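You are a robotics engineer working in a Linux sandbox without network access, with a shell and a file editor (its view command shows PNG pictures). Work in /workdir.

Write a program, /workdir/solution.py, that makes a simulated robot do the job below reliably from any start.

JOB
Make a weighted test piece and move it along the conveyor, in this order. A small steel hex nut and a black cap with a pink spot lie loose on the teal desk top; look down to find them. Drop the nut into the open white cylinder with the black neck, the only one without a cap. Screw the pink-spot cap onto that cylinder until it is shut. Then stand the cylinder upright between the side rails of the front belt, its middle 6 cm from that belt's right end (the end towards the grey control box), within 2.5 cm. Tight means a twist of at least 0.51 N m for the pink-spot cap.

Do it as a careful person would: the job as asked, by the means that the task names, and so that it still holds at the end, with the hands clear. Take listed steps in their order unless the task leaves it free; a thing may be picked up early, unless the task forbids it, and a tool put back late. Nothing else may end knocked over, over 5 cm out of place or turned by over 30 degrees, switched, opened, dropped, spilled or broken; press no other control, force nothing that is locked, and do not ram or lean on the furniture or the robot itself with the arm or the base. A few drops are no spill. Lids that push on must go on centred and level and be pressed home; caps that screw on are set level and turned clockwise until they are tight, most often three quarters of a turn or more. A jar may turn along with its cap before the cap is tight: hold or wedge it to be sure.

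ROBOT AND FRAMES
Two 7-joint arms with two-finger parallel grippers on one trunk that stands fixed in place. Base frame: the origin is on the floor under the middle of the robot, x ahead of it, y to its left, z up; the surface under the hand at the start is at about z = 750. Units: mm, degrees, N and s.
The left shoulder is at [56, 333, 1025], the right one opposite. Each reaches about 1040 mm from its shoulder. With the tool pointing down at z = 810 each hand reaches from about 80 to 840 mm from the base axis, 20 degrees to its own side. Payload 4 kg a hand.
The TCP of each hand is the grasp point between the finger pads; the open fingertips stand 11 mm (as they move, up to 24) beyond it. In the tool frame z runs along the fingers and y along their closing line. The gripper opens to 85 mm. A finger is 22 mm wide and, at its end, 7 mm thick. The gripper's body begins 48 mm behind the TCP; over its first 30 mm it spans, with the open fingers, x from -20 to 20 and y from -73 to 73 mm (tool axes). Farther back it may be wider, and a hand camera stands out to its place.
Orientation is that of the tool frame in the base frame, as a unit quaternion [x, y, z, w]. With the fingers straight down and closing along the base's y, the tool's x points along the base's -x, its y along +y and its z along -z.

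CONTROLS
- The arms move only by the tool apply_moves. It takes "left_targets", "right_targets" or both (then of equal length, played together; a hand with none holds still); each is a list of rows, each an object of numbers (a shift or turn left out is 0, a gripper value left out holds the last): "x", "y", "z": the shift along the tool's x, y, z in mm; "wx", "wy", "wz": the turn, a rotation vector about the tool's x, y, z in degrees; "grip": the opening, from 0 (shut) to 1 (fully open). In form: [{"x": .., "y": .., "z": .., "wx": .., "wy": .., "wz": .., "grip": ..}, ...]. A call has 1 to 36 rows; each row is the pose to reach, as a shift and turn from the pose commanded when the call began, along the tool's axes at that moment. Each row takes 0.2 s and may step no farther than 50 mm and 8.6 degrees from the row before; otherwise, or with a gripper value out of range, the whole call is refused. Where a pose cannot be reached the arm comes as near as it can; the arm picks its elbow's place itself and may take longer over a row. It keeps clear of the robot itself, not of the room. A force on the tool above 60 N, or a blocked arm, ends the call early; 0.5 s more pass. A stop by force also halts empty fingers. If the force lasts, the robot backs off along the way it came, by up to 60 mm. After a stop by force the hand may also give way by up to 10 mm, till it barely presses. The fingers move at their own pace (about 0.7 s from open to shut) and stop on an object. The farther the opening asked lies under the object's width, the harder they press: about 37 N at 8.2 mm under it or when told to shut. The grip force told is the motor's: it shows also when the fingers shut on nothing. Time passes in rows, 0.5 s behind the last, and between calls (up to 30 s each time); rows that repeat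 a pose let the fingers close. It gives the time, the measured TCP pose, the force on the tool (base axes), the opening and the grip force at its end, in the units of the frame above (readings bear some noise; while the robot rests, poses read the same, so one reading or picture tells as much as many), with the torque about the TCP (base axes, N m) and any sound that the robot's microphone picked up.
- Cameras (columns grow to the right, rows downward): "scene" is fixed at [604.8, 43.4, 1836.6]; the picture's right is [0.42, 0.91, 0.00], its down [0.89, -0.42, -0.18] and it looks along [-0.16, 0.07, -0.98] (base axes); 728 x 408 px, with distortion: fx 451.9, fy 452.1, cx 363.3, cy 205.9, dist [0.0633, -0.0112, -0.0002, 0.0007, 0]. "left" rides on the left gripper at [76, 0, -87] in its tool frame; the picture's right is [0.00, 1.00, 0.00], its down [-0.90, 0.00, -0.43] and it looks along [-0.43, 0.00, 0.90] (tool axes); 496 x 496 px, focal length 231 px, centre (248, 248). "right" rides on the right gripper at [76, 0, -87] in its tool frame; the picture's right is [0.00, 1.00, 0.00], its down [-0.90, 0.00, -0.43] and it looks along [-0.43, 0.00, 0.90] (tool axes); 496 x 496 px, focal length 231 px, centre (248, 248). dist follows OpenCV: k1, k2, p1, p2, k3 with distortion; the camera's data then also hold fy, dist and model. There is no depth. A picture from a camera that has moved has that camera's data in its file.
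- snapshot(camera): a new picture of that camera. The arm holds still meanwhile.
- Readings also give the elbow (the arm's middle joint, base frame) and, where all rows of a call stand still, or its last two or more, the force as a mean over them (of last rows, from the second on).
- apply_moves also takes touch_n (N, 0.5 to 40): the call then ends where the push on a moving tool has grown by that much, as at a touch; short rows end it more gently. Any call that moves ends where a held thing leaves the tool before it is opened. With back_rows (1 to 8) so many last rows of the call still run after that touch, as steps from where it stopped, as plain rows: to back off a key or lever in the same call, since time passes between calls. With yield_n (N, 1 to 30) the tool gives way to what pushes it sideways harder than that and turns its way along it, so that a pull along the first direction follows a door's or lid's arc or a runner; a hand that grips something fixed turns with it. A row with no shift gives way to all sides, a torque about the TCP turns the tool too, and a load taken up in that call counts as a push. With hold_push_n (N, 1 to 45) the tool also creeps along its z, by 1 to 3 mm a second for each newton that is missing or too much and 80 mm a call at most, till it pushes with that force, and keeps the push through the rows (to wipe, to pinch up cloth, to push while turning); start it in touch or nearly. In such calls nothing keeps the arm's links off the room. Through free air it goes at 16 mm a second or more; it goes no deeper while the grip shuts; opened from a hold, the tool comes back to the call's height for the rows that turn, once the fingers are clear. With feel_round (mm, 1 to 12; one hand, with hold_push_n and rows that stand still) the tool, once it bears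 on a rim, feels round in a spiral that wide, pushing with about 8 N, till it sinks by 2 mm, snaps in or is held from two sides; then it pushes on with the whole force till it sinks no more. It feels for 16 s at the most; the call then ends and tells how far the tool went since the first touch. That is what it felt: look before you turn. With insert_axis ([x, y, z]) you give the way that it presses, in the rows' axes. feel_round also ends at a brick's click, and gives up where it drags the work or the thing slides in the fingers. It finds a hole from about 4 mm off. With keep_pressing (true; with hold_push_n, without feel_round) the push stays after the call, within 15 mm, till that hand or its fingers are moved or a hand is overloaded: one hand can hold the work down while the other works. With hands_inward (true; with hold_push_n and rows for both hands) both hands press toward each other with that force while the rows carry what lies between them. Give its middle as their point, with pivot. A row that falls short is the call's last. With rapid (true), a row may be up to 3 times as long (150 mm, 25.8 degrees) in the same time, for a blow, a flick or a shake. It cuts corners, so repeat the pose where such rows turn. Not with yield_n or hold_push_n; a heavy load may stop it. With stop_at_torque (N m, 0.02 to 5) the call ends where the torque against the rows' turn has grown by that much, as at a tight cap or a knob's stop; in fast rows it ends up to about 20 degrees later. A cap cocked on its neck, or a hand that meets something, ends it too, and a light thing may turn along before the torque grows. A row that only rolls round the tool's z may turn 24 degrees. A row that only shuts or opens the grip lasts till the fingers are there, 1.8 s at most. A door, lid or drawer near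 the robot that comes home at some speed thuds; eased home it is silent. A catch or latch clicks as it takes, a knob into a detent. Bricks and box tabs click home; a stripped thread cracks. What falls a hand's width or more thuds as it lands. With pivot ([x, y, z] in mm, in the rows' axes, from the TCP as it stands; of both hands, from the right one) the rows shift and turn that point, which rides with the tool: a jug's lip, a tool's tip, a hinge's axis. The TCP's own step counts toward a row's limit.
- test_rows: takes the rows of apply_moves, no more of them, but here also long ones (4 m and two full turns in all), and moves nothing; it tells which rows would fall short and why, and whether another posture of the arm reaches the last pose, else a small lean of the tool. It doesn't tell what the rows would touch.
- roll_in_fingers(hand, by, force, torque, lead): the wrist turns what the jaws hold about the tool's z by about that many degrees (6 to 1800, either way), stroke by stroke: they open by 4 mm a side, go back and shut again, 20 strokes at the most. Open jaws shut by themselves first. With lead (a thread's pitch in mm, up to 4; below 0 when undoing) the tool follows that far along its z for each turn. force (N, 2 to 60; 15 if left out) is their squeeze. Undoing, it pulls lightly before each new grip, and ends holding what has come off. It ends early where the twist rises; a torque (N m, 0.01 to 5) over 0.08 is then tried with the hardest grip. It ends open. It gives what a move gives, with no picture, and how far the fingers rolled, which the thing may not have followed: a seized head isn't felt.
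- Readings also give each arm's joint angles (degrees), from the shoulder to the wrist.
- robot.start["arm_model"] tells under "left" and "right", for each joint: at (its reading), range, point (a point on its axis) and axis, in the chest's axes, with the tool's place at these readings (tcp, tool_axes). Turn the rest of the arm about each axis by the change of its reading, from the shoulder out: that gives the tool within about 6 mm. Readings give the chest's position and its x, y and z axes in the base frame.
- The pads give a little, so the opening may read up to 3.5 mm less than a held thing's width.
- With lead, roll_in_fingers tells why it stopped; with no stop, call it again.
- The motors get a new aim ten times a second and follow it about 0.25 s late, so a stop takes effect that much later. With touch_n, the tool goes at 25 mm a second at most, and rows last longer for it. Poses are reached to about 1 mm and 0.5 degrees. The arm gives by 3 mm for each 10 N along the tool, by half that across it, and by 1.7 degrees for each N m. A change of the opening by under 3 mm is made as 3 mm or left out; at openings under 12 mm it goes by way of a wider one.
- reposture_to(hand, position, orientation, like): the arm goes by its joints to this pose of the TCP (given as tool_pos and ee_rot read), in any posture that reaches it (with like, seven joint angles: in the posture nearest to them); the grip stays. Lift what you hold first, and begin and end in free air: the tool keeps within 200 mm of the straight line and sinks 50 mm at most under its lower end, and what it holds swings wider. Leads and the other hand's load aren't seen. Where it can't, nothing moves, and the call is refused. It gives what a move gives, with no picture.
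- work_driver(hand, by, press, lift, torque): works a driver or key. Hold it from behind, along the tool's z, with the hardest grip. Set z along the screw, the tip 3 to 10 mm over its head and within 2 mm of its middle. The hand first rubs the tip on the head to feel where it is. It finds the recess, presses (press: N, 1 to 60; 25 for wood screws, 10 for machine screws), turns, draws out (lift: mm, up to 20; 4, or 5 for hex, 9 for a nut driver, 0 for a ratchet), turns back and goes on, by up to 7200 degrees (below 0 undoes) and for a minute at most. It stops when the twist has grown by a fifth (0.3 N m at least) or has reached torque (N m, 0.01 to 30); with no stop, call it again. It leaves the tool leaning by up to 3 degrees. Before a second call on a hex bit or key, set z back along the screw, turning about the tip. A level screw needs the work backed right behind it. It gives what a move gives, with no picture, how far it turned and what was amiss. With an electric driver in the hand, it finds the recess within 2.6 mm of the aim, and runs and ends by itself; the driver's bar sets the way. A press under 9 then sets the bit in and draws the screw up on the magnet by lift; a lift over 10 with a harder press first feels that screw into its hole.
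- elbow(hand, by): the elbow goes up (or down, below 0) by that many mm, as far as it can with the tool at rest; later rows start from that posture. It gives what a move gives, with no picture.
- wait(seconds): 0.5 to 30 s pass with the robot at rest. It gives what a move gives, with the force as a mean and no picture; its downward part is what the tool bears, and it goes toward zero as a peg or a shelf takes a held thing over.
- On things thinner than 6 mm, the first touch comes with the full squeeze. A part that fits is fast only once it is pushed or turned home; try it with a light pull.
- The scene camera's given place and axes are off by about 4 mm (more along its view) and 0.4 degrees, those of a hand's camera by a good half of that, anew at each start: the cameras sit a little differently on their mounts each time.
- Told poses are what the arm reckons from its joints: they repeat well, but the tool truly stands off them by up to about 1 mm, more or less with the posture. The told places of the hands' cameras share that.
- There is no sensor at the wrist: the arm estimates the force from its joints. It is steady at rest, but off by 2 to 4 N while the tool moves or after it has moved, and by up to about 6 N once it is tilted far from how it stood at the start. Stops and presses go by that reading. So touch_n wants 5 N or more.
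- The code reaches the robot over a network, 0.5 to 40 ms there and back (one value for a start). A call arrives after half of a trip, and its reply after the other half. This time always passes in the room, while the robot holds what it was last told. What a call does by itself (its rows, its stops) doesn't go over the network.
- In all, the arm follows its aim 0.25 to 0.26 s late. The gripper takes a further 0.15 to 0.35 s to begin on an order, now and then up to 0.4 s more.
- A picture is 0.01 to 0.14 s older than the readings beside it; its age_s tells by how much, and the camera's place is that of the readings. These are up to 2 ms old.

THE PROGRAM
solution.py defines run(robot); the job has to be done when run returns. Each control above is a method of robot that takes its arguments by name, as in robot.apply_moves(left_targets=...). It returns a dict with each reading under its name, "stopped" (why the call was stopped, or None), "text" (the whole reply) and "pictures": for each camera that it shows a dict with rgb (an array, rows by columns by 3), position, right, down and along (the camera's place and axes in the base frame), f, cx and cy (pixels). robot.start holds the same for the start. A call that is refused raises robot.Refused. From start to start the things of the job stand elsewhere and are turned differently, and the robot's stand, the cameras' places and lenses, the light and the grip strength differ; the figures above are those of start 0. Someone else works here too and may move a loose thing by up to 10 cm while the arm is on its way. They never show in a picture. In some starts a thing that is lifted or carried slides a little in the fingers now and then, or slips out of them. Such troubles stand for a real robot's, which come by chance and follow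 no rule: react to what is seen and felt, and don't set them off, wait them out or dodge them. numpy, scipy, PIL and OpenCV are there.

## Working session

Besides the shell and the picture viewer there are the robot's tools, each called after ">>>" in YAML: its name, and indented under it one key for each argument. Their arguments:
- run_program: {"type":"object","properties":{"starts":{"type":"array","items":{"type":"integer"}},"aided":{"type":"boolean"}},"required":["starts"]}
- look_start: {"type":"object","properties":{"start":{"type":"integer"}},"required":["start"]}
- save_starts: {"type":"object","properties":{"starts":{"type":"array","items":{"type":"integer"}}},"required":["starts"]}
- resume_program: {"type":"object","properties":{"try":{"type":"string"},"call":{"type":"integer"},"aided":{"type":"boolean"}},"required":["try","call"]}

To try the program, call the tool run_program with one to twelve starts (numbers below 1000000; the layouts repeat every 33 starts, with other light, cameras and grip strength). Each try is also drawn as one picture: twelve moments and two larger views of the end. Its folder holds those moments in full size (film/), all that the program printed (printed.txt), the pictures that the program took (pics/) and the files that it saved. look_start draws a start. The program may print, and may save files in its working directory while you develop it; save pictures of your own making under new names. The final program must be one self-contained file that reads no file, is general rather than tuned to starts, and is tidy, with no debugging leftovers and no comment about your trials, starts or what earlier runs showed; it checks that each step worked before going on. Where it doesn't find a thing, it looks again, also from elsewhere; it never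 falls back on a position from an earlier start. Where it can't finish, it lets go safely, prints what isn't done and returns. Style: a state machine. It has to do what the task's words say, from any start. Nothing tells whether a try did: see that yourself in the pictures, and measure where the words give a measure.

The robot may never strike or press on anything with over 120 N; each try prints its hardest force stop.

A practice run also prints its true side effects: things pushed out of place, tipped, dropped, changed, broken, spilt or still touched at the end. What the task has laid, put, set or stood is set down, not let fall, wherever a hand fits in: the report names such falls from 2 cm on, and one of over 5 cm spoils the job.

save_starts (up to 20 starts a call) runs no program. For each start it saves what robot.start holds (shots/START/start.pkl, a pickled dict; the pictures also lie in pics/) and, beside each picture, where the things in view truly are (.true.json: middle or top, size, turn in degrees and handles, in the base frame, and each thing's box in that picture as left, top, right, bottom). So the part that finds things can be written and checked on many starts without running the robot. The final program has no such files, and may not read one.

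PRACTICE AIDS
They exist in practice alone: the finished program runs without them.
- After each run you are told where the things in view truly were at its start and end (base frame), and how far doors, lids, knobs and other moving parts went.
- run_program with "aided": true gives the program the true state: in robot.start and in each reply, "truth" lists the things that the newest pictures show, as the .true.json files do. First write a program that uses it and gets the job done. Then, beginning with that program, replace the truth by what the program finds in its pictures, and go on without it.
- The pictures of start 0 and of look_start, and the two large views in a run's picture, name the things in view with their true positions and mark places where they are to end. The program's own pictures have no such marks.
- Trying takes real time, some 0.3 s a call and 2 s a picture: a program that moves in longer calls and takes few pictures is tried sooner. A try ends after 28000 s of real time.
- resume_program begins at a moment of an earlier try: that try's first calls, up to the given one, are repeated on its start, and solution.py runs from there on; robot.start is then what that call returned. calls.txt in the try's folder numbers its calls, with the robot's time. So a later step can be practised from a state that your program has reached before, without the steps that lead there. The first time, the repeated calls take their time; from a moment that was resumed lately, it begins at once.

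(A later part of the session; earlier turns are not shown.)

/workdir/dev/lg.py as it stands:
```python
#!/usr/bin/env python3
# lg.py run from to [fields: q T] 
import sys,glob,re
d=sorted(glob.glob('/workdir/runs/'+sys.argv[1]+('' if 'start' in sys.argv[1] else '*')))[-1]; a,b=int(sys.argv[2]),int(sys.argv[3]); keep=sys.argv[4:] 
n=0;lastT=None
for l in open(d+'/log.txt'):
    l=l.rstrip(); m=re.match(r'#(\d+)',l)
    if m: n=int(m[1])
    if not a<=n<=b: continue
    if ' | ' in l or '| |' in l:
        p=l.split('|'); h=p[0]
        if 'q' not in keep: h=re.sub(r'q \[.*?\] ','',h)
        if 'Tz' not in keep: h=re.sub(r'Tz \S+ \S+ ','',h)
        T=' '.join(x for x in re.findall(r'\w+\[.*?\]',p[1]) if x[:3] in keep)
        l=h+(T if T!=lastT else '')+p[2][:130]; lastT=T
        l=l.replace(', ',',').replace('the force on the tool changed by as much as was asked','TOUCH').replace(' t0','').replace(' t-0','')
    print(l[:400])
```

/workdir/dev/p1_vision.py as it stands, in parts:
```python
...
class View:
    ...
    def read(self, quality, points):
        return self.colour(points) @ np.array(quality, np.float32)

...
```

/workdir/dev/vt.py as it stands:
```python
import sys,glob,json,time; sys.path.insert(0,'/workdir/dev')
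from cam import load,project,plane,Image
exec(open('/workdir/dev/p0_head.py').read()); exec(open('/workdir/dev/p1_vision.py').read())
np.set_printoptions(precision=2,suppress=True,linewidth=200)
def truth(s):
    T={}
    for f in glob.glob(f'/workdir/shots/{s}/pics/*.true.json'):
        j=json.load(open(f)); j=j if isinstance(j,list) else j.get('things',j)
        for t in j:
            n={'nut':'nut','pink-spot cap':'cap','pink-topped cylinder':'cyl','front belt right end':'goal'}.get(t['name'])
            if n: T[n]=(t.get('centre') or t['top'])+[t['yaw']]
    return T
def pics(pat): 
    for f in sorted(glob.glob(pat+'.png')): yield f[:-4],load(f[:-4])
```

>>> run_program:
  starts: [20,9,12]
  aided: true

```text
start 20: the program ran to its end; ended at 232 s after 125 calls; force stops 0; side effects: none; picture: runs/015_start20/film.png
truly, at the start (base frame, mm): nut middle [411.0, -468.0, 754.0], turned -96.0 degrees; pink-topped cylinder middle [599.0, 239.0, 864.0], turned -90.0 degrees; front belt right end top [598.0, -180.0, 829.0], turned -90.0 degrees; pink-spot cap middle [420.0, -120.0, 756.0], turned -90.0 degrees; front drive wheel middle [591.0, -216.0, 801.0], turned to 0.0 degrees (shut 0.0, open 360.0); sensor lead middle [584.0, -228.0, 759.0]; speed table note middle [519.0, -321.0, 751.0], its own corners [[467.0, -271.0, 750.0], [466.0, -371.0, 750.0], [571.0, -371.0, 750.0], [572.0, -271.0, 750.0]], 100% lying open; control lead middle [679.0, -237.0, 788.0]; front belt selector middle [496.0, -422.0, 802.0], turned to 0.0 degrees (shut -45.0, open 45.0); power switch middle [559.0, -410.0, 796.0], turned to 11.0 degrees (shut -11.0, open 11.0); pin note middle [612.0, -311.0, 750.0], its own corners [[587.0, -270.0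, 750.0], [606.0, -358.0, 750.0], [636.0, -351.0, 750.0], [617.0, -263.0, 750.0]], 100% lying open
truly, at the end (base frame, mm): nut middle [597.0, -177.0, 837.0], turned 16.0 degrees; pink-topped cylinder middle [598.0, -177.0, 864.0], turned -112.0 degrees; front belt right end top [598.0, -180.0, 829.0], turned -90.0 degrees; pink-spot cap middle [598.0, -177.0, 896.0], turned 56.0 degrees; front drive wheel middle [591.0, -216.0, 801.0], turned to 0.0 degrees (shut 0.0, open 360.0); sensor lead middle [584.0, -228.0, 759.0]; control lead middle [679.0, -237.0, 788.0]; speed table note middle [519.0, -321.0, 751.0], its own corners [[467.0, -271.0, 750.0], [466.0, -371.0, 750.0], [571.0, -371.0, 750.0], [572.0, -271.0, 750.0]], 100% lying open; power switch middle [559.0, -410.0, 796.0], turned to 11.0 degrees (shut -11.0, open 11.0); pin note middle [612.0, -311.0, 750.0], its own corners [[587.0, -270.0, 750.0], [606.0, -358.0, 750.0], [636.0, -351.0, 750.0], [617.0, -263.0, 750.0]], 100% lying open; front belt selector middle [496.0, -422.0, 802.0], turned to 0.0 degrees (shut -45.0, open 45.0); rear belt selector middle [496.0, -488.0, 802.0], turned to 0.0 degrees (shut -45.0, open 45.0); wiring list middle [757.0, -305.0, 750.0], turned -87.0 degrees; rear drive wheel middle [843.0, -204.0, 801.0], turned to 0.0 degrees (shut 0.0, open 360.0); front idler wheel middle [591.0, 259.0, 801.0], turned to 0.0 degrees (shut 0.0, open 360.0); jog button middle [559.0, -535.0, 794.0], slid to -0.0 (shut 0.0, open 3.0)
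truly, parts that move: front drive wheel turns from 0 (shut) to 360 (open) degrees: 0 at the start, 0 to 0 on the way, 0 at the end; front belt selector turns from -45 (shut) to 45 (open) degrees: 0 at the start, 0 to 0 on the way, 0 at the end; power switch turns from -11 (shut) to 11 (open) degrees: 11 at the start, 11 to 11 on the way, 11 at the end; front idler wheel turns from 0 (shut) to 360 (open) degrees: 0 at the start, 0 to 0 on the way, 0 at the end; rear belt selector turns from -45 (shut) to 45 (open) degrees: 0 at the start, 0 to 0 on the way, 0 at the end; jog button slides from 0 (shut) to 3 (open) mm: -0 at the start, -0 to -0 on the way, -0 at the end; rear drive wheel turns from 0 (shut) to 360 (open) degrees: 0 at the start, 0 to 0 on the way, 0 at the end; mode dial turns from 0 (shut) to 60 (open) degrees: 0 at the start, 0 to 0 on the way, 0 at the end
The test piece is made and stands at the belt's right end.

start 9: the program ran to its end; ended at 141 s after 93 calls; force stops 9, the hardest at 69 N; side effects: cylinder/cap is still touched; picture: runs/015_start9/film.png
truly, at the start (base frame, mm): nut middle [212.0, -159.0, 754.0], turned 76.0 degrees; pink-topped cylinder middle [600.0, 289.0, 864.0], turned -90.0 degrees; front belt right end top [598.0, -130.0, 829.0], turned -90.0 degrees; pink-spot cap middle [420.0, -70.0, 756.0], turned -90.0 degrees
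truly, at the end (base frame, mm): nut middle [358.0, 37.0, 758.0], turned 146.0 degrees; pink-topped cylinder middle [363.0, 35.0, 785.0], turned -151.0 degrees; front belt right end top [598.0, -130.0, 829.0], turned -90.0 degrees; pink-spot cap middle [418.0, 479.0, 1073.0], turned -28.0 degrees; blue-spot cap middle [511.0, -667.0, 821.0], turned -90.0 degrees; mode dial middle [496.0, -569.0, 802.0], turned to 0.0 degrees (shut 0.0, open 60.0); green-spot cap middle [511.0, -739.0, 821.0], turned -40.0 degrees; emergency stop button middle [558.0, -571.0, 819.0], slid to 0.0 (shut 0.0, open 6.0); speed dial middle [496.0, -504.0, 802.0], turned to 90.0 degrees (shut 0.0, open 180.0); yellow-spot cap middle [579.0, -667.0, 821.0], turned 10.0 degrees; blue-topped cylinder middle [511.0, -667.0, 789.0], turned -90.0 degrees; orange-spot cap middle [579.0, -739.0, 821.0], turned 60.0 degrees; green-topped cylinder middle [511.0, -739.0, 789.0], turned -40.0 degrees; reset button middle [559.0, -520.0, 794.0], slid to -0.0 (shut 0.0, open 3.0); rear belt selector middle [496.0, -438.0, 802.0], turned to 0.0 degrees (shut -45.0, open 45.0); yellow-topped cylinder middle [579.0, -667.0, 789.0], turned 10.0 degrees
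truly, parts that move: front idler wheel turns from 0 (shut) to 360 (open) degrees: 0 at the start, 0 to 0 on the way, 0 at the end; front drive wheel turns from 0 (shut) to 360 (open) degrees: 0 at the start, 0 to 0 on the way, 0 at the end; power switch turns from -11 (shut) to 11 (open) degrees: 11 at the start, 11 to 11 on the way, 11 at the end; front belt selector turns from -45 (shut) to 45 (open) degrees: 0 at the start, 0 to 0 on the way, 0 at the end; rear belt selector turns from -45 (shut) to 45 (open) degrees: 0 at the start, 0 to 0 on the way, 0 at the end; jog button slides from 0 (shut) to 3 (open) mm: -0 at the start, -0 to -0 on the way, -0 at the end; rear drive wheel turns from 0 (shut) to 360 (open) degrees: 0 at the start, 0 to 0 on the way, 0 at the end; rear idler wheel turns from 0 (shut) to 360 (open) degrees: 0 at the start, 0 to 0 on the way, 0 at the end
Trouble while bringing to the cylinder: stopped in row 8 (left hand): the held thing left the tool; the commanded pose is now the measured one.
Trouble while setting the cap on the neck: the cap met no neck.
Trouble while putting down within the left hand's reach: stopped in row 10 (left hand): the force on the tool passed its limit at 65 N (the readings are from after the stop); the commanded pose is now the measured one.
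Trouble while putting down within the left hand's reach: stopped in row 10 (left hand): the force on the tool passed its limit at 66 N (the readings are from after the stop); the commanded pose is now the measured one.
Trouble while putting down within the left hand's reach: stopped in row 1 (left hand): the force on the tool passed its limit at 65 N (the readings are from after the stop); the commanded pose is now the measured one.
Trouble while putting down within the left hand's reach: stopped in row 1 (left hand): the force on the tool passed its limit at 66 N (the readings are from after the stop); the commanded pose is now the measured one.
Trouble while putting down within the left hand's reach: stopped in row 1 (left hand): the force on the tool passed its limit at 69 N (the readings are from after the stop); the commanded pose is now the measured one.
Trouble while putting down within the left hand's reach: stopped in row 1 (left hand): the force on the tool passed its limit at 68 N (the readings are from after the stop); the commanded pose is now the measured one.
Trouble while putting down within the left hand's reach: stopped in row 1 (left hand): the force on the tool passed its limit at 68 N (the readings are from after the stop); the commanded pose is now the measured one.
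Trouble while putting down within the left hand's reach: stopped in row 1 (left hand): the force on the tool passed its limit at 67 N (the readings are from after the stop); the commanded pose is now the measured one.
Trouble while letting go: stopped in row 1 (left hand): the force on the tool passed its limit at 67 N (the readings are from after the stop); the commanded pose is now the measured one.
Not done: screw the cap on; stand the cylinder at the belt's right end.

start 12: the program ran to its end; ended at 221 s after 114 calls; force stops 0; side effects: none; picture: runs/015_start12/film.png
truly, at the start (base frame, mm): nut middle [428.0, -327.0, 754.0], turned 95.0 degrees; pink-topped cylinder middle [600.0, 289.0, 864.0], turned -90.0 degrees; front belt right end top [598.0, -130.0, 829.0], turned -90.0 degrees; front idler wheel middle [591.0, 309.0, 801.0], turned to 0.0 degrees (shut 0.0, open 360.0); pink-spot cap middle [420.0, -70.0, 756.0], turned -90.0 degrees; front drive wheel middle [590.0, -166.0, 801.0], turned to 0.0 degrees (shut 0.0, open 360.0)
truly, at the end (base frame, mm): nut middle [594.0, -128.0, 837.0], turned 124.0 degrees; pink-topped cylinder middle [594.0, -128.0, 864.0], turned -111.0 degrees; pink-spot cap middle [594.0, -128.0, 896.0], turned 53.0 degrees; front drive wheel middle [590.0, -166.0, 801.0], turned to 0.0 degrees (shut 0.0, open 360.0); sensor lead middle [584.0, -178.0, 759.0]; control lead middle [679.0, -187.0, 788.0]; speed table note middle [519.0, -271.0, 751.0], its own corners [[466.0, -221.0, 750.0], [466.0, -321.0, 750.0], [571.0, -321.0, 750.0], [571.0, -221.0, 750.0]], 100% lying open; power switch middle [559.0, -360.0, 796.0], turned to 11.0 degrees (shut -11.0, open 11.0); pin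 note middle [611.0, -261.0, 750.0], its own corners [[587.0, -220.0, 750.0], [606.0, -308.0, 750.0], [636.0, -301.0, 750.0], [617.0, -213.0, 750.0]], 100% lying open; front belt selector middle [496.0, -372.0, 802.0], turned to 0.0 degrees (shut -45.0, open 45.0); rear belt selector middle [496.0, -438.0, 802.0], turned to 0.0 degrees (shut -45.0, open 45.0); front idler wheel middle [591.0, 309.0, 801.0], turned to 0.0 degrees (shut 0.0, open 360.0); wiring list middle [757.0, -256.0, 750.0], turned -87.0 degrees; rear drive wheel middle [843.0, -154.0, 801.0], turned to 0.0 degrees (shut 0.0, open 360.0); jog button middle [559.0, -485.0, 794.0], slid to -0.0 (shut 0.0, open 3.0); mains cord middle [675.0, -428.0, 757.0]
truly, parts that move: front idler wheel turns from 0 (shut) to 360 (open) degrees: 0 at the start, 0 to 0 on the way, 0 at the end; front drive wheel turns from 0 (shut) to 360 (open) degrees: 0 at the start, 0 to 0 on the way, 0 at the end; power switch turns from -11 (shut) to 11 (open) degrees: 11 at the start, 11 to 11 on the way, 11 at the end; front belt selector turns from -45 (shut) to 45 (open) degrees: 0 at the start, 0 to 0 on the way, 0 at the end; rear belt selector turns from -45 (shut) to 45 (open) degrees: 0 at the start, 0 to 0 on the way, 0 at the end; jog button slides from 0 (shut) to 3 (open) mm: -0 at the start, -0 to -0 on the way, -0 at the end; rear drive wheel turns from 0 (shut) to 360 (open) degrees: 0 at the start, 0 to 0 on the way, 0 at the end; mode dial turns from 0 (shut) to 60 (open) degrees: 0 at the start, 0 to 0 on the way, 0 at the end
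Trouble while picking up: the nut isn't where it was seen.
The test piece is made and stands at the belt's right end.
```

```bash
cd /workdir && sed -i "s/l=l.replace(', ',',')/l=re.sub(r'stopped in row (\\\\d+) \\\\(\\\\w+ hand\\\\): ',r'r\\\\1 ',l); l=re.sub(r'; the comm.*','',l); l=l.replace(', ',',')/" dev/lg.py && dev/lg.py 015_start9 27 36 nut;  dev/lg.py 015_start9 46 56 nut cyl; dev/lg.py 015_start9 62 80 cap cyl; echo; dev/lg.py 015_start20 80 125 Tz cap cyl; tail -1 runs/015_start12/log.txt
```

```text
#27 SNAP d10_pick_left
#28 55.1 pick aL [231.6,-243.8,809.3] y107 F [2,0,1] o 84.8 0 nut[230,-242,754,103,0]
#29 SNAP d11_pick_left
#30 57.3 pick aL [230.8,-243.2,800.2] y162 F [0,0,0] o 35.9 0 
#31 58.5 pick aL [231.8,-243.9,770.4] y162 F [3,0,0] o 35.9 0 
#32 SNAP d12_pick_left
#33 59.3 pick aL [231.4,-243.8,764.1] y162 F [2,0,-1] o 35.9 0 
#34 61.6 pick aL [231.0,-243.5,750.6] y162 F [1,1,2] o 35.9 0  r9 TOUCH
#35 62.3 pick aL [230.7,-243.3,753.7] y162 F [2,0,-1] o 35.9 0 
#36 63.4 pick aL [231.6,-243.9,753.7] y162 F [2,-1,-1] o 16.1 35 nut[230,-243,754,101,0]
#46 SNAP d15_pick_left
#47 77.2 pick aL [307.6,-58.4,764.1] y121 F [1,2,2] o 36.4 0 nut[306,-57,754,118,0] cyl[600,289,864,-90,0]
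#48 79.5 pick aL [307.6,-57.9,750.1] y121 F [0,1,2] o 36.4 0  r9 TOUCH
#49 80.3 pick aL [307.7,-57.4,752.5] y121 F [1,1,0] o 36.4 0 
#50 81.6 pick aL [307.6,-57.6,753.5] y121 F [1,1,0] o 16.4 35 nut[307,-56,754,119,0] cyl[600,289,864,-90,0]
#51 82.9 pick aL [307.2,-57.6,769.4] y121 F [0,0,0] o 16.4 35 nut[307,-56,773,119,1] cyl[600,289,864,-90,0]
#52 85.9 bring aL [431.5,249.8,770.8] y205 F [1,0,-1] o 16.4 35 nut[430,249,775,-156,0] cyl[600,289,864,-90,0]
#53 87.2 bring aL [429.5,249.1,927.1] y205 F [2,-1,-2] o 16.4 35 nut[428,249,931,-156,0] cyl[600,289,864,-90,0]
#54 88.6 bring aL [579.7,278.0,926.5] y205 F [1,0,0] o 16.4 34 nut[578,277,929,-156,0] cyl[600,289,864,-90,0]
#55 SNAP d16_bring_left
#56 89.4 drop_nut aL [600.7,289.8,914.0] y205 F [1,0,-1] o 16.4 35 nut[600,289,917,-156,0] cyl[600,289,864,-90,0]
#62 96.5 check_nut aL [531.9,257.8,921.7] y205 F [2,2,-1] o 85.3 0 cap[420,-70,756,-90,0] cyl[600,289,864,-90,0]
#63 SNAP d17_check_nut_left
#64 97.8 check_nut aL [430.8,249.4,929.0] y205 F [1,1,-1] o 85.3 0 
#65 SNAP d18_search_scene
#66 101.4 pick aL [415.7,-70.2,810.9] y132 F [1,0,0] o 85.3 0 
#67 SNAP d19_pick_left
#68 102.8 pick aL [421.7,-71.3,800.4] y135 F [1,-1,0] o 56.4 0 
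#69 103.9 pick aL [421.4,-71.5,770.1] y135 F [2,0,2] o 56.4 0 
#70 SNAP d20_pick_left
#71 104.8 pick aL [420.5,-71.1,763.3] y135 F [2,2,0] o 56.4 0 
#72 107.4 pick aL [420.9,-71.0,747.0] y135 F [0,1,1] o 56.4 0  r10 TOUCH
#73 108.3 pick aL [421.0,-71.0,751.5] y135 F [2,1,-2] o 56.4 0 
#74 110.1 pick aL [421.0,-71.2,751.8] y135 F [2,1,-2] o 37.2 34 
#75 111.3 pick aL [421.8,-71.3,770.3] y135 F [2,-2,-2] o 37.2 34 cap[421,-70,777,-90,0] cyl[600,289,864,-90,0]
#76 113.8 bring aL [430.9,249.9,769.7] y205 F [2,0,-1] o 36.9 34 cap[429,250,777,-24,0] cyl[600,289,864,-90,0]
#77 115.1 bring aL [430.7,248.8,928.0] y205 F [1,0,-1] o 36.9 33 cap[429,248,939,-25,1] cyl[600,289,864,-90,0]
#78 116.5 bring aL [578.7,279.8,925.8] y205 F [1,1,0] o 36.9 33 cap[577,279,937,-25,1] cyl[600,289,864,-90,0]
#79 SNAP d21_bring_left
#80 117.3 set_cap aL [600.6,289.4,906.8] y205 F [0,0,0] o 36.9 33 cap[599,289,918,-25,1] cyl[600,289,864,-90,0]

#80 122.4 set_cap aL [600.5,239.1,897.9] y205 F [0,0,0] Tz -0.1 -0.11 o 37.2 38 cap[599,238,904,-13,0] cyl[600,239,864,-90,0] r9 TOUCH
#81 123.1 set_cap aL [600.2,238.2,900.2] y205 F [-1,-1,0] Tz 0.07 -0.11 o 37.2 39 cap[599,238,906,-13,1] cyl[600,239,864,-90,0]
#82 131.6 set_cap rR [743.0,-330.4,1068.1] y180 t84 F [2,0,-1] Tz 0.07 -0.48 o 36.4 0 
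#83 134.8 set_cap rR [466.4,176.4,986.0] y205 t84 F [2,0,1] Tz 0.13 -0.14 o 36.4 0 
#84 136.7 set_cap aR [546.0,212.2,844.3] y205 t84 F [2,0,1] Tz 0.1 -0.32 o 85.3 0 
#85 139.8 set_cap aR [600.5,237.6,829.0] y205 t84 F [3,0,1] Tz 0.11 -0.32 o 85.3 0 
#86 141.1 set_cap aR [599.8,238.3,828.8] y205 t84 F [1,0,0] Tz 0.12 -0.32 o 38.7 39 cap[599,238,906,-13,1] cyl[600,238,864,-90,0]
#87 143.5 set_cap aL [601.0,238.0,892.0] y205 F [-2,-1,0] Tz 0.05 -0.48 o 37.2 38 cap[600,237,898,-13,0] cyl[600,238,864,-90,0] r5 it sank and bears again,or is held from two sides
#88 145.6 screw aL [601.1,237.9,891.6] y160 F [-2,-2,0] Tz 0.01 -0.5 o 37.2 38 cap[600,238,898,-58,0] cyl[600,238,864,-90,0]
#89 146.8 screw aL [601.2,237.9,891.6] y160 F [-2,0,0] Tz -0.04 -0.47 o 50.4 0 cap[600,237,898,-58,0] cyl[600,237,864,-90,0]
#90 149.7 screw aL [600.4,238.5,890.3] y250 F [0,-1,0] Tz 0.08 -0.47 o 50.4 0 cap[600,238,898,-58,0] cyl[600,238,864,-90,0]
#91 151.5 screw aL [600.6,238.4,890.7] y250 F [-1,0,2] Tz 0.04 -0.57 o 37.2 38 cap[600,237,898,-58,0] cyl[600,237,864,-90,0]
#92 155.0 screw aL [600.7,238.1,890.0] y160 F [-2,-4,3] Tz 0.17 -0.38 o 37.2 39 cap[600,238,897,-148,0] cyl[600,238,864,-90,0]
#93 156.1 screw aL [601.1,238.8,889.4] y160 F [-2,-2,0] Tz 0.09 -0.38 o 49.9 0 cap[600,237,897,-148,0] cyl[600,237,864,-90,0]
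#94 159.3 screw aL [600.9,237.2,890.7] y250 F [0,-1,0] Tz -0.02 -0.38 o 49.9 0 cap[600,238,897,-148,0] cyl[600,238,864,-90,0]
#95 161.1 screw aL [600.6,237.4,891.2] y250 F [-2,1,0] Tz 0.0 -0.35 o 37.2 38 cap[601,237,897,-148,0] cyl[601,237,864,-90,0]
#96 164.8 screw aL [600.6,237.5,890.5] y160 F [-3,0,3] Tz 0.04 -0.35 o 37.2 38 cap[600,238,896,122,0] cyl[600,238,864,-90,0]
#97 166.8 screw aL [600.1,237.8,890.6] y160 F [0,-1,0] Tz -0.02 -0.23 o 50.4 0 cap[599,238,896,122,0] cyl[600,238,864,-90,0]
#98 170.6 screw aL [601.8,237.8,890.8] y250 F [-1,-1,0] Tz 0.0 -0.22 o 50.4 0 cap[600,238,896,122,0] cyl[600,238,864,-90,0]
#99 172.2 screw aL [600.9,237.9,891.5] y250 F [-3,0,1] Tz 0.1 -0.27 o 37.2 39 cap[601,237,896,122,0] cyl[601,237,864,-90,0]
#100 174.2 screw aL [600.9,238.0,891.2] y215 F [-3,0,0] Tz -0.19 -0.23 o 37.2 39 cap[600,238,896,87,0] cyl[601,237,864,-91,0] r7 the torque grew by the amount asked
#101 176.1 tighten aL [601.5,237.8,889.9] y216 F [-1,-1,0] Tz -0.01 -0.41 o 49.9 0 cap[601,237,896,86,0] cyl[601,237,864,-91,0]
#102 177.6 tighten aL [601.5,239.0,891.1] y250 F [-2,0,-1] Tz 0.19 -0.41 o 49.9 0 
#103 178.3 tighten aL [600.8,237.4,890.0] y250 F [-2,0,0] Tz 0.16 -0.41 o 49.9 0 
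#104 180.1 tighten aL [600.7,237.5,890.0] y250 F [-2,0,0] Tz 0.19 -0.36 o 37.2 39 
#105 181.2 tighten aL [600.9,237.4,889.9] y250 F [-5,1,12] Tz 0.18 -0.35 o 37.2 38 
#106 188.3 tighten aL [603.2,237.7,888.9] y212 t1 F [-2,1,21] Tz 0.9 -1.02 o 37.2 38 cap[603,237,896,54,0] cyl[603,237,864,-113,0]
#107 190.2 tighten aL [604.3,237.8,888.5] y211 t1 F [-1,-1,-1] Tz 0.05 -0.33 o 49.9 0 cap[602,238,896,56,0] cyl[602,238,864,-111,0]
#108 191.3 tighten aL [601.2,237.8,957.1] y210 F [0,-1,0] Tz -0.03 -0.33 o 49.9 0 cap[603,238,896,56,0] cyl[603,238,864,-111,0]
#109 193.6 tighten aL [420.4,479.8,1039.9] y202 F [-2,-1,1] Tz 0.11 -0.32 o 49.9 0 cap[602,238,896,56,0] cyl[602,238,864,-111,0]
#110 195.1 inspect aR [600.7,237.9,828.6] y203 t84 F [2,1,6] Tz 0.05 -0.32 o 38.0 39 cap[603,238,896,56,0] cyl[603,238,864,-111,0]
#111 196.8 inspect aR [600.6,237.7,828.2] y203 t84 F [3,2,1] Tz 0.06 -0.36 o 84.8 0 
#112 198.1 inspect aR [554.8,217.8,836.5] y204 t84 F [2,1,0] Tz 0.07 -0.45 o 84.8 0 
#113 199.6 inspect aR [550.3,189.0,863.8] y225 t70 F [2,2,0] Tz 0.09 -0.41 o 84.8 0 
#114 SNAP d19_inspect_right
#115 200.3 carry aR [560.5,197.1,844.9] y225 t70 F [1,-1,0] Tz 0.11 -0.16 o 84.8 0 
#116 203.4 carry aR [601.8,239.8,828.3] y225 t70 F [0,0,3] Tz 0.1 -0.24 o 84.8 0 
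#117 205.6 carry aR [601.7,239.9,828.4] y225 t70 F [0,-1,3] Tz 0.1 -0.21 o 38.7 38 cap[602,239,896,56,0] cyl[602,239,864,-111,0]
#118 206.7 carry aR [601.7,239.7,835.7] y225 t70 F [3,0,-1] Tz 0.1 -0.3 o 38.7 38 cap[602,239,903,56,0] cyl[602,239,872,-111,0]
#119 224.0 carry aR [598.3,-176.8,834.4] y225 t70 F [0,0,0] Tz 0.08 -0.33 o 38.7 39 cap[598,-177,902,56,0] cyl[598,-177,870,-111,0]
#120 226.9 inspect aR [598.3,-176.6,828.2] y225 t70 F [1,0,1] Tz 0.11 -0.25 o 38.7 39 cap[598,-177,896,56,0] cyl[598,-177,864,-111,0] r11 TOUCH
#121 228.4 inspect aR [597.9,-177.0,828.0] y225 t70 F [0,1,1] Tz 0.11 -0.39 o 85.3 0 cap[598,-177,896,56,0] cyl[598,-177,864,-112,0]
#122 229.8 inspect aR [562.7,-212.5,840.1] y225 t70 F [0,-1,0] Tz 0.03 -0.43 o 85.3 0 
#123 230.5 inspect aR [548.4,-227.1,863.4] y225 t70 F [1,0,-1] Tz 0.12 -0.47 o 85.3 0 
#124 SNAP d20_inspect_right
#125 231.8 inspect aR [548.1,-227.6,989.9] y225 t70 F [2,-2,0] Tz 0.09 -0.05 o 85.3 0 
PRINT The test piece is made and stands at the belt's right end.
END [0.79900231 3.2909413  0.        ] [-0.82310879  0.18015652  0.        ] [ 595.30470782 -236.63029906] 89.0 [ 598.1861478  -175.70955159] 298.4346233912065 {'nut': [597.0, -177.0, 837.0, 16.0, 0], 'cyl': [598.0, -177.0, 864.0, -112.0, 0], 'goal': [598.0, -180.0, 829.0, -90.0, 0], 'cap': [598.0, -177.0, 896.0, 56.0, 0]}
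END [-0.79310221 -1.42758538  0.        ] [0.74044311 1.16415911 0.        ] [ 595.11896631 -188.77147109] 89.0 [ 595.00101551 -127.58091399] 290.5945884288351 {'nut': [594.0, -128.0, 837.0, 124.0, 0], 'cyl': [594.0, -128.0, 864.0, -111.0, 0], 'goal': [598.0, -130.0, 829.0, -90.0, 0], 'cap': [594.0, -128.0, 896.0, 53.0, 0]}
```

```bash
cd /workdir && dev/lg.py 015_start9 37 40 nut; dev/lg.py 015_start9 81 84 cap cyl; cat > /tmp/t.py <<'E'
exec(open('/workdir/dev/vt.py').read())
ims=[]
for f,p in list(pics('runs/015*/d*bring*')):
    ims.append((255*(cv2.resize(p['rgb'][170:340,183:313],None,fx=2.2,fy=2.2,interpolation=cv2.INTER_CUBIC)/255.)**.7).astype(np.uint8))
a=np.hstack(ims); ims=[]
for f,p in list(pics('runs/015*/d*inspect*')): ims.append(cv2.resize(p['rgb'],(a.shape[1]//4,)*2))
b=np.hstack(ims)
Image.fromarray(np.vstack([a[:,:b.shape[1]],b])).save('/tmp/m.png')
E
python3 /tmp/t.py
```

```text
#37 64.6 pick aL [230.5,-243.2,769.7] y162 F [2,1,-2] o 16.1 34 nut[229,-242,774,101,0]
#38 66.7 bring aL [342.6,31.3,771.2] y186 F [0,0,0] o 0.0 28 nut[306,-57,754,118,0] r8 the held thing left the tool
PRINT Trouble while bringing to the cylinder: stopped in row 8 (left hand): the held thing left the tool; the commanded pose is now the measured one.
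#39 68.5 search aL [342.4,31.8,989.9] y186 F [0,0,0] o 0.0 27 
#40 71.2 search rL [342.7,31.6,1047.3] y134 F [2,0,0] o 0.0 28 
#81 120.8 set_cap aL [600.7,289.6,886.7] y205 F [0,1,4] o 36.9 34 cap[599,289,898,-25,1] cyl[600,289,864,-90,1]
PRINT Trouble while setting the cap on the neck: the cap met no neck.
#82 123.0 take_cap_back aL [600.5,288.9,921.7] y205 F [1,0,-2] o 36.9 33 cap[599,288,933,-25,1] cyl[600,289,899,-90,1]
#83 125.8 put_by aL [437.3,248.6,798.5] y205 t1 F [0,0,2] o 36.9 35 cap[435,248,819,-24,0] cyl[435,248,785,-90,0] r10 the force on the tool passed its limit at 65 N (the readings are from after the stop)
PRINT Trouble while putting down within the left hand's reach: stopped in row 10 (left hand): the force on the tool passed its limit at 65 N (the readings are from after the stop); the commanded pose is now the measured one.
#84 128.4 put_by aL [373.4,51.4,799.2] y140 t1 F [3,1,6] o 36.9 33 cap[371,53,820,-89,1] cyl[371,54,785,-147,1] r10 the force on the tool passed its limit at 66 N (the readings are from after the stop)
PRINT Trouble while putting down within the left hand's reach: stopped in row 10 (left hand): the force on the tool passed its limit at 66 N (the readings are from after the stop); the commanded pose is now the measured one.
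```

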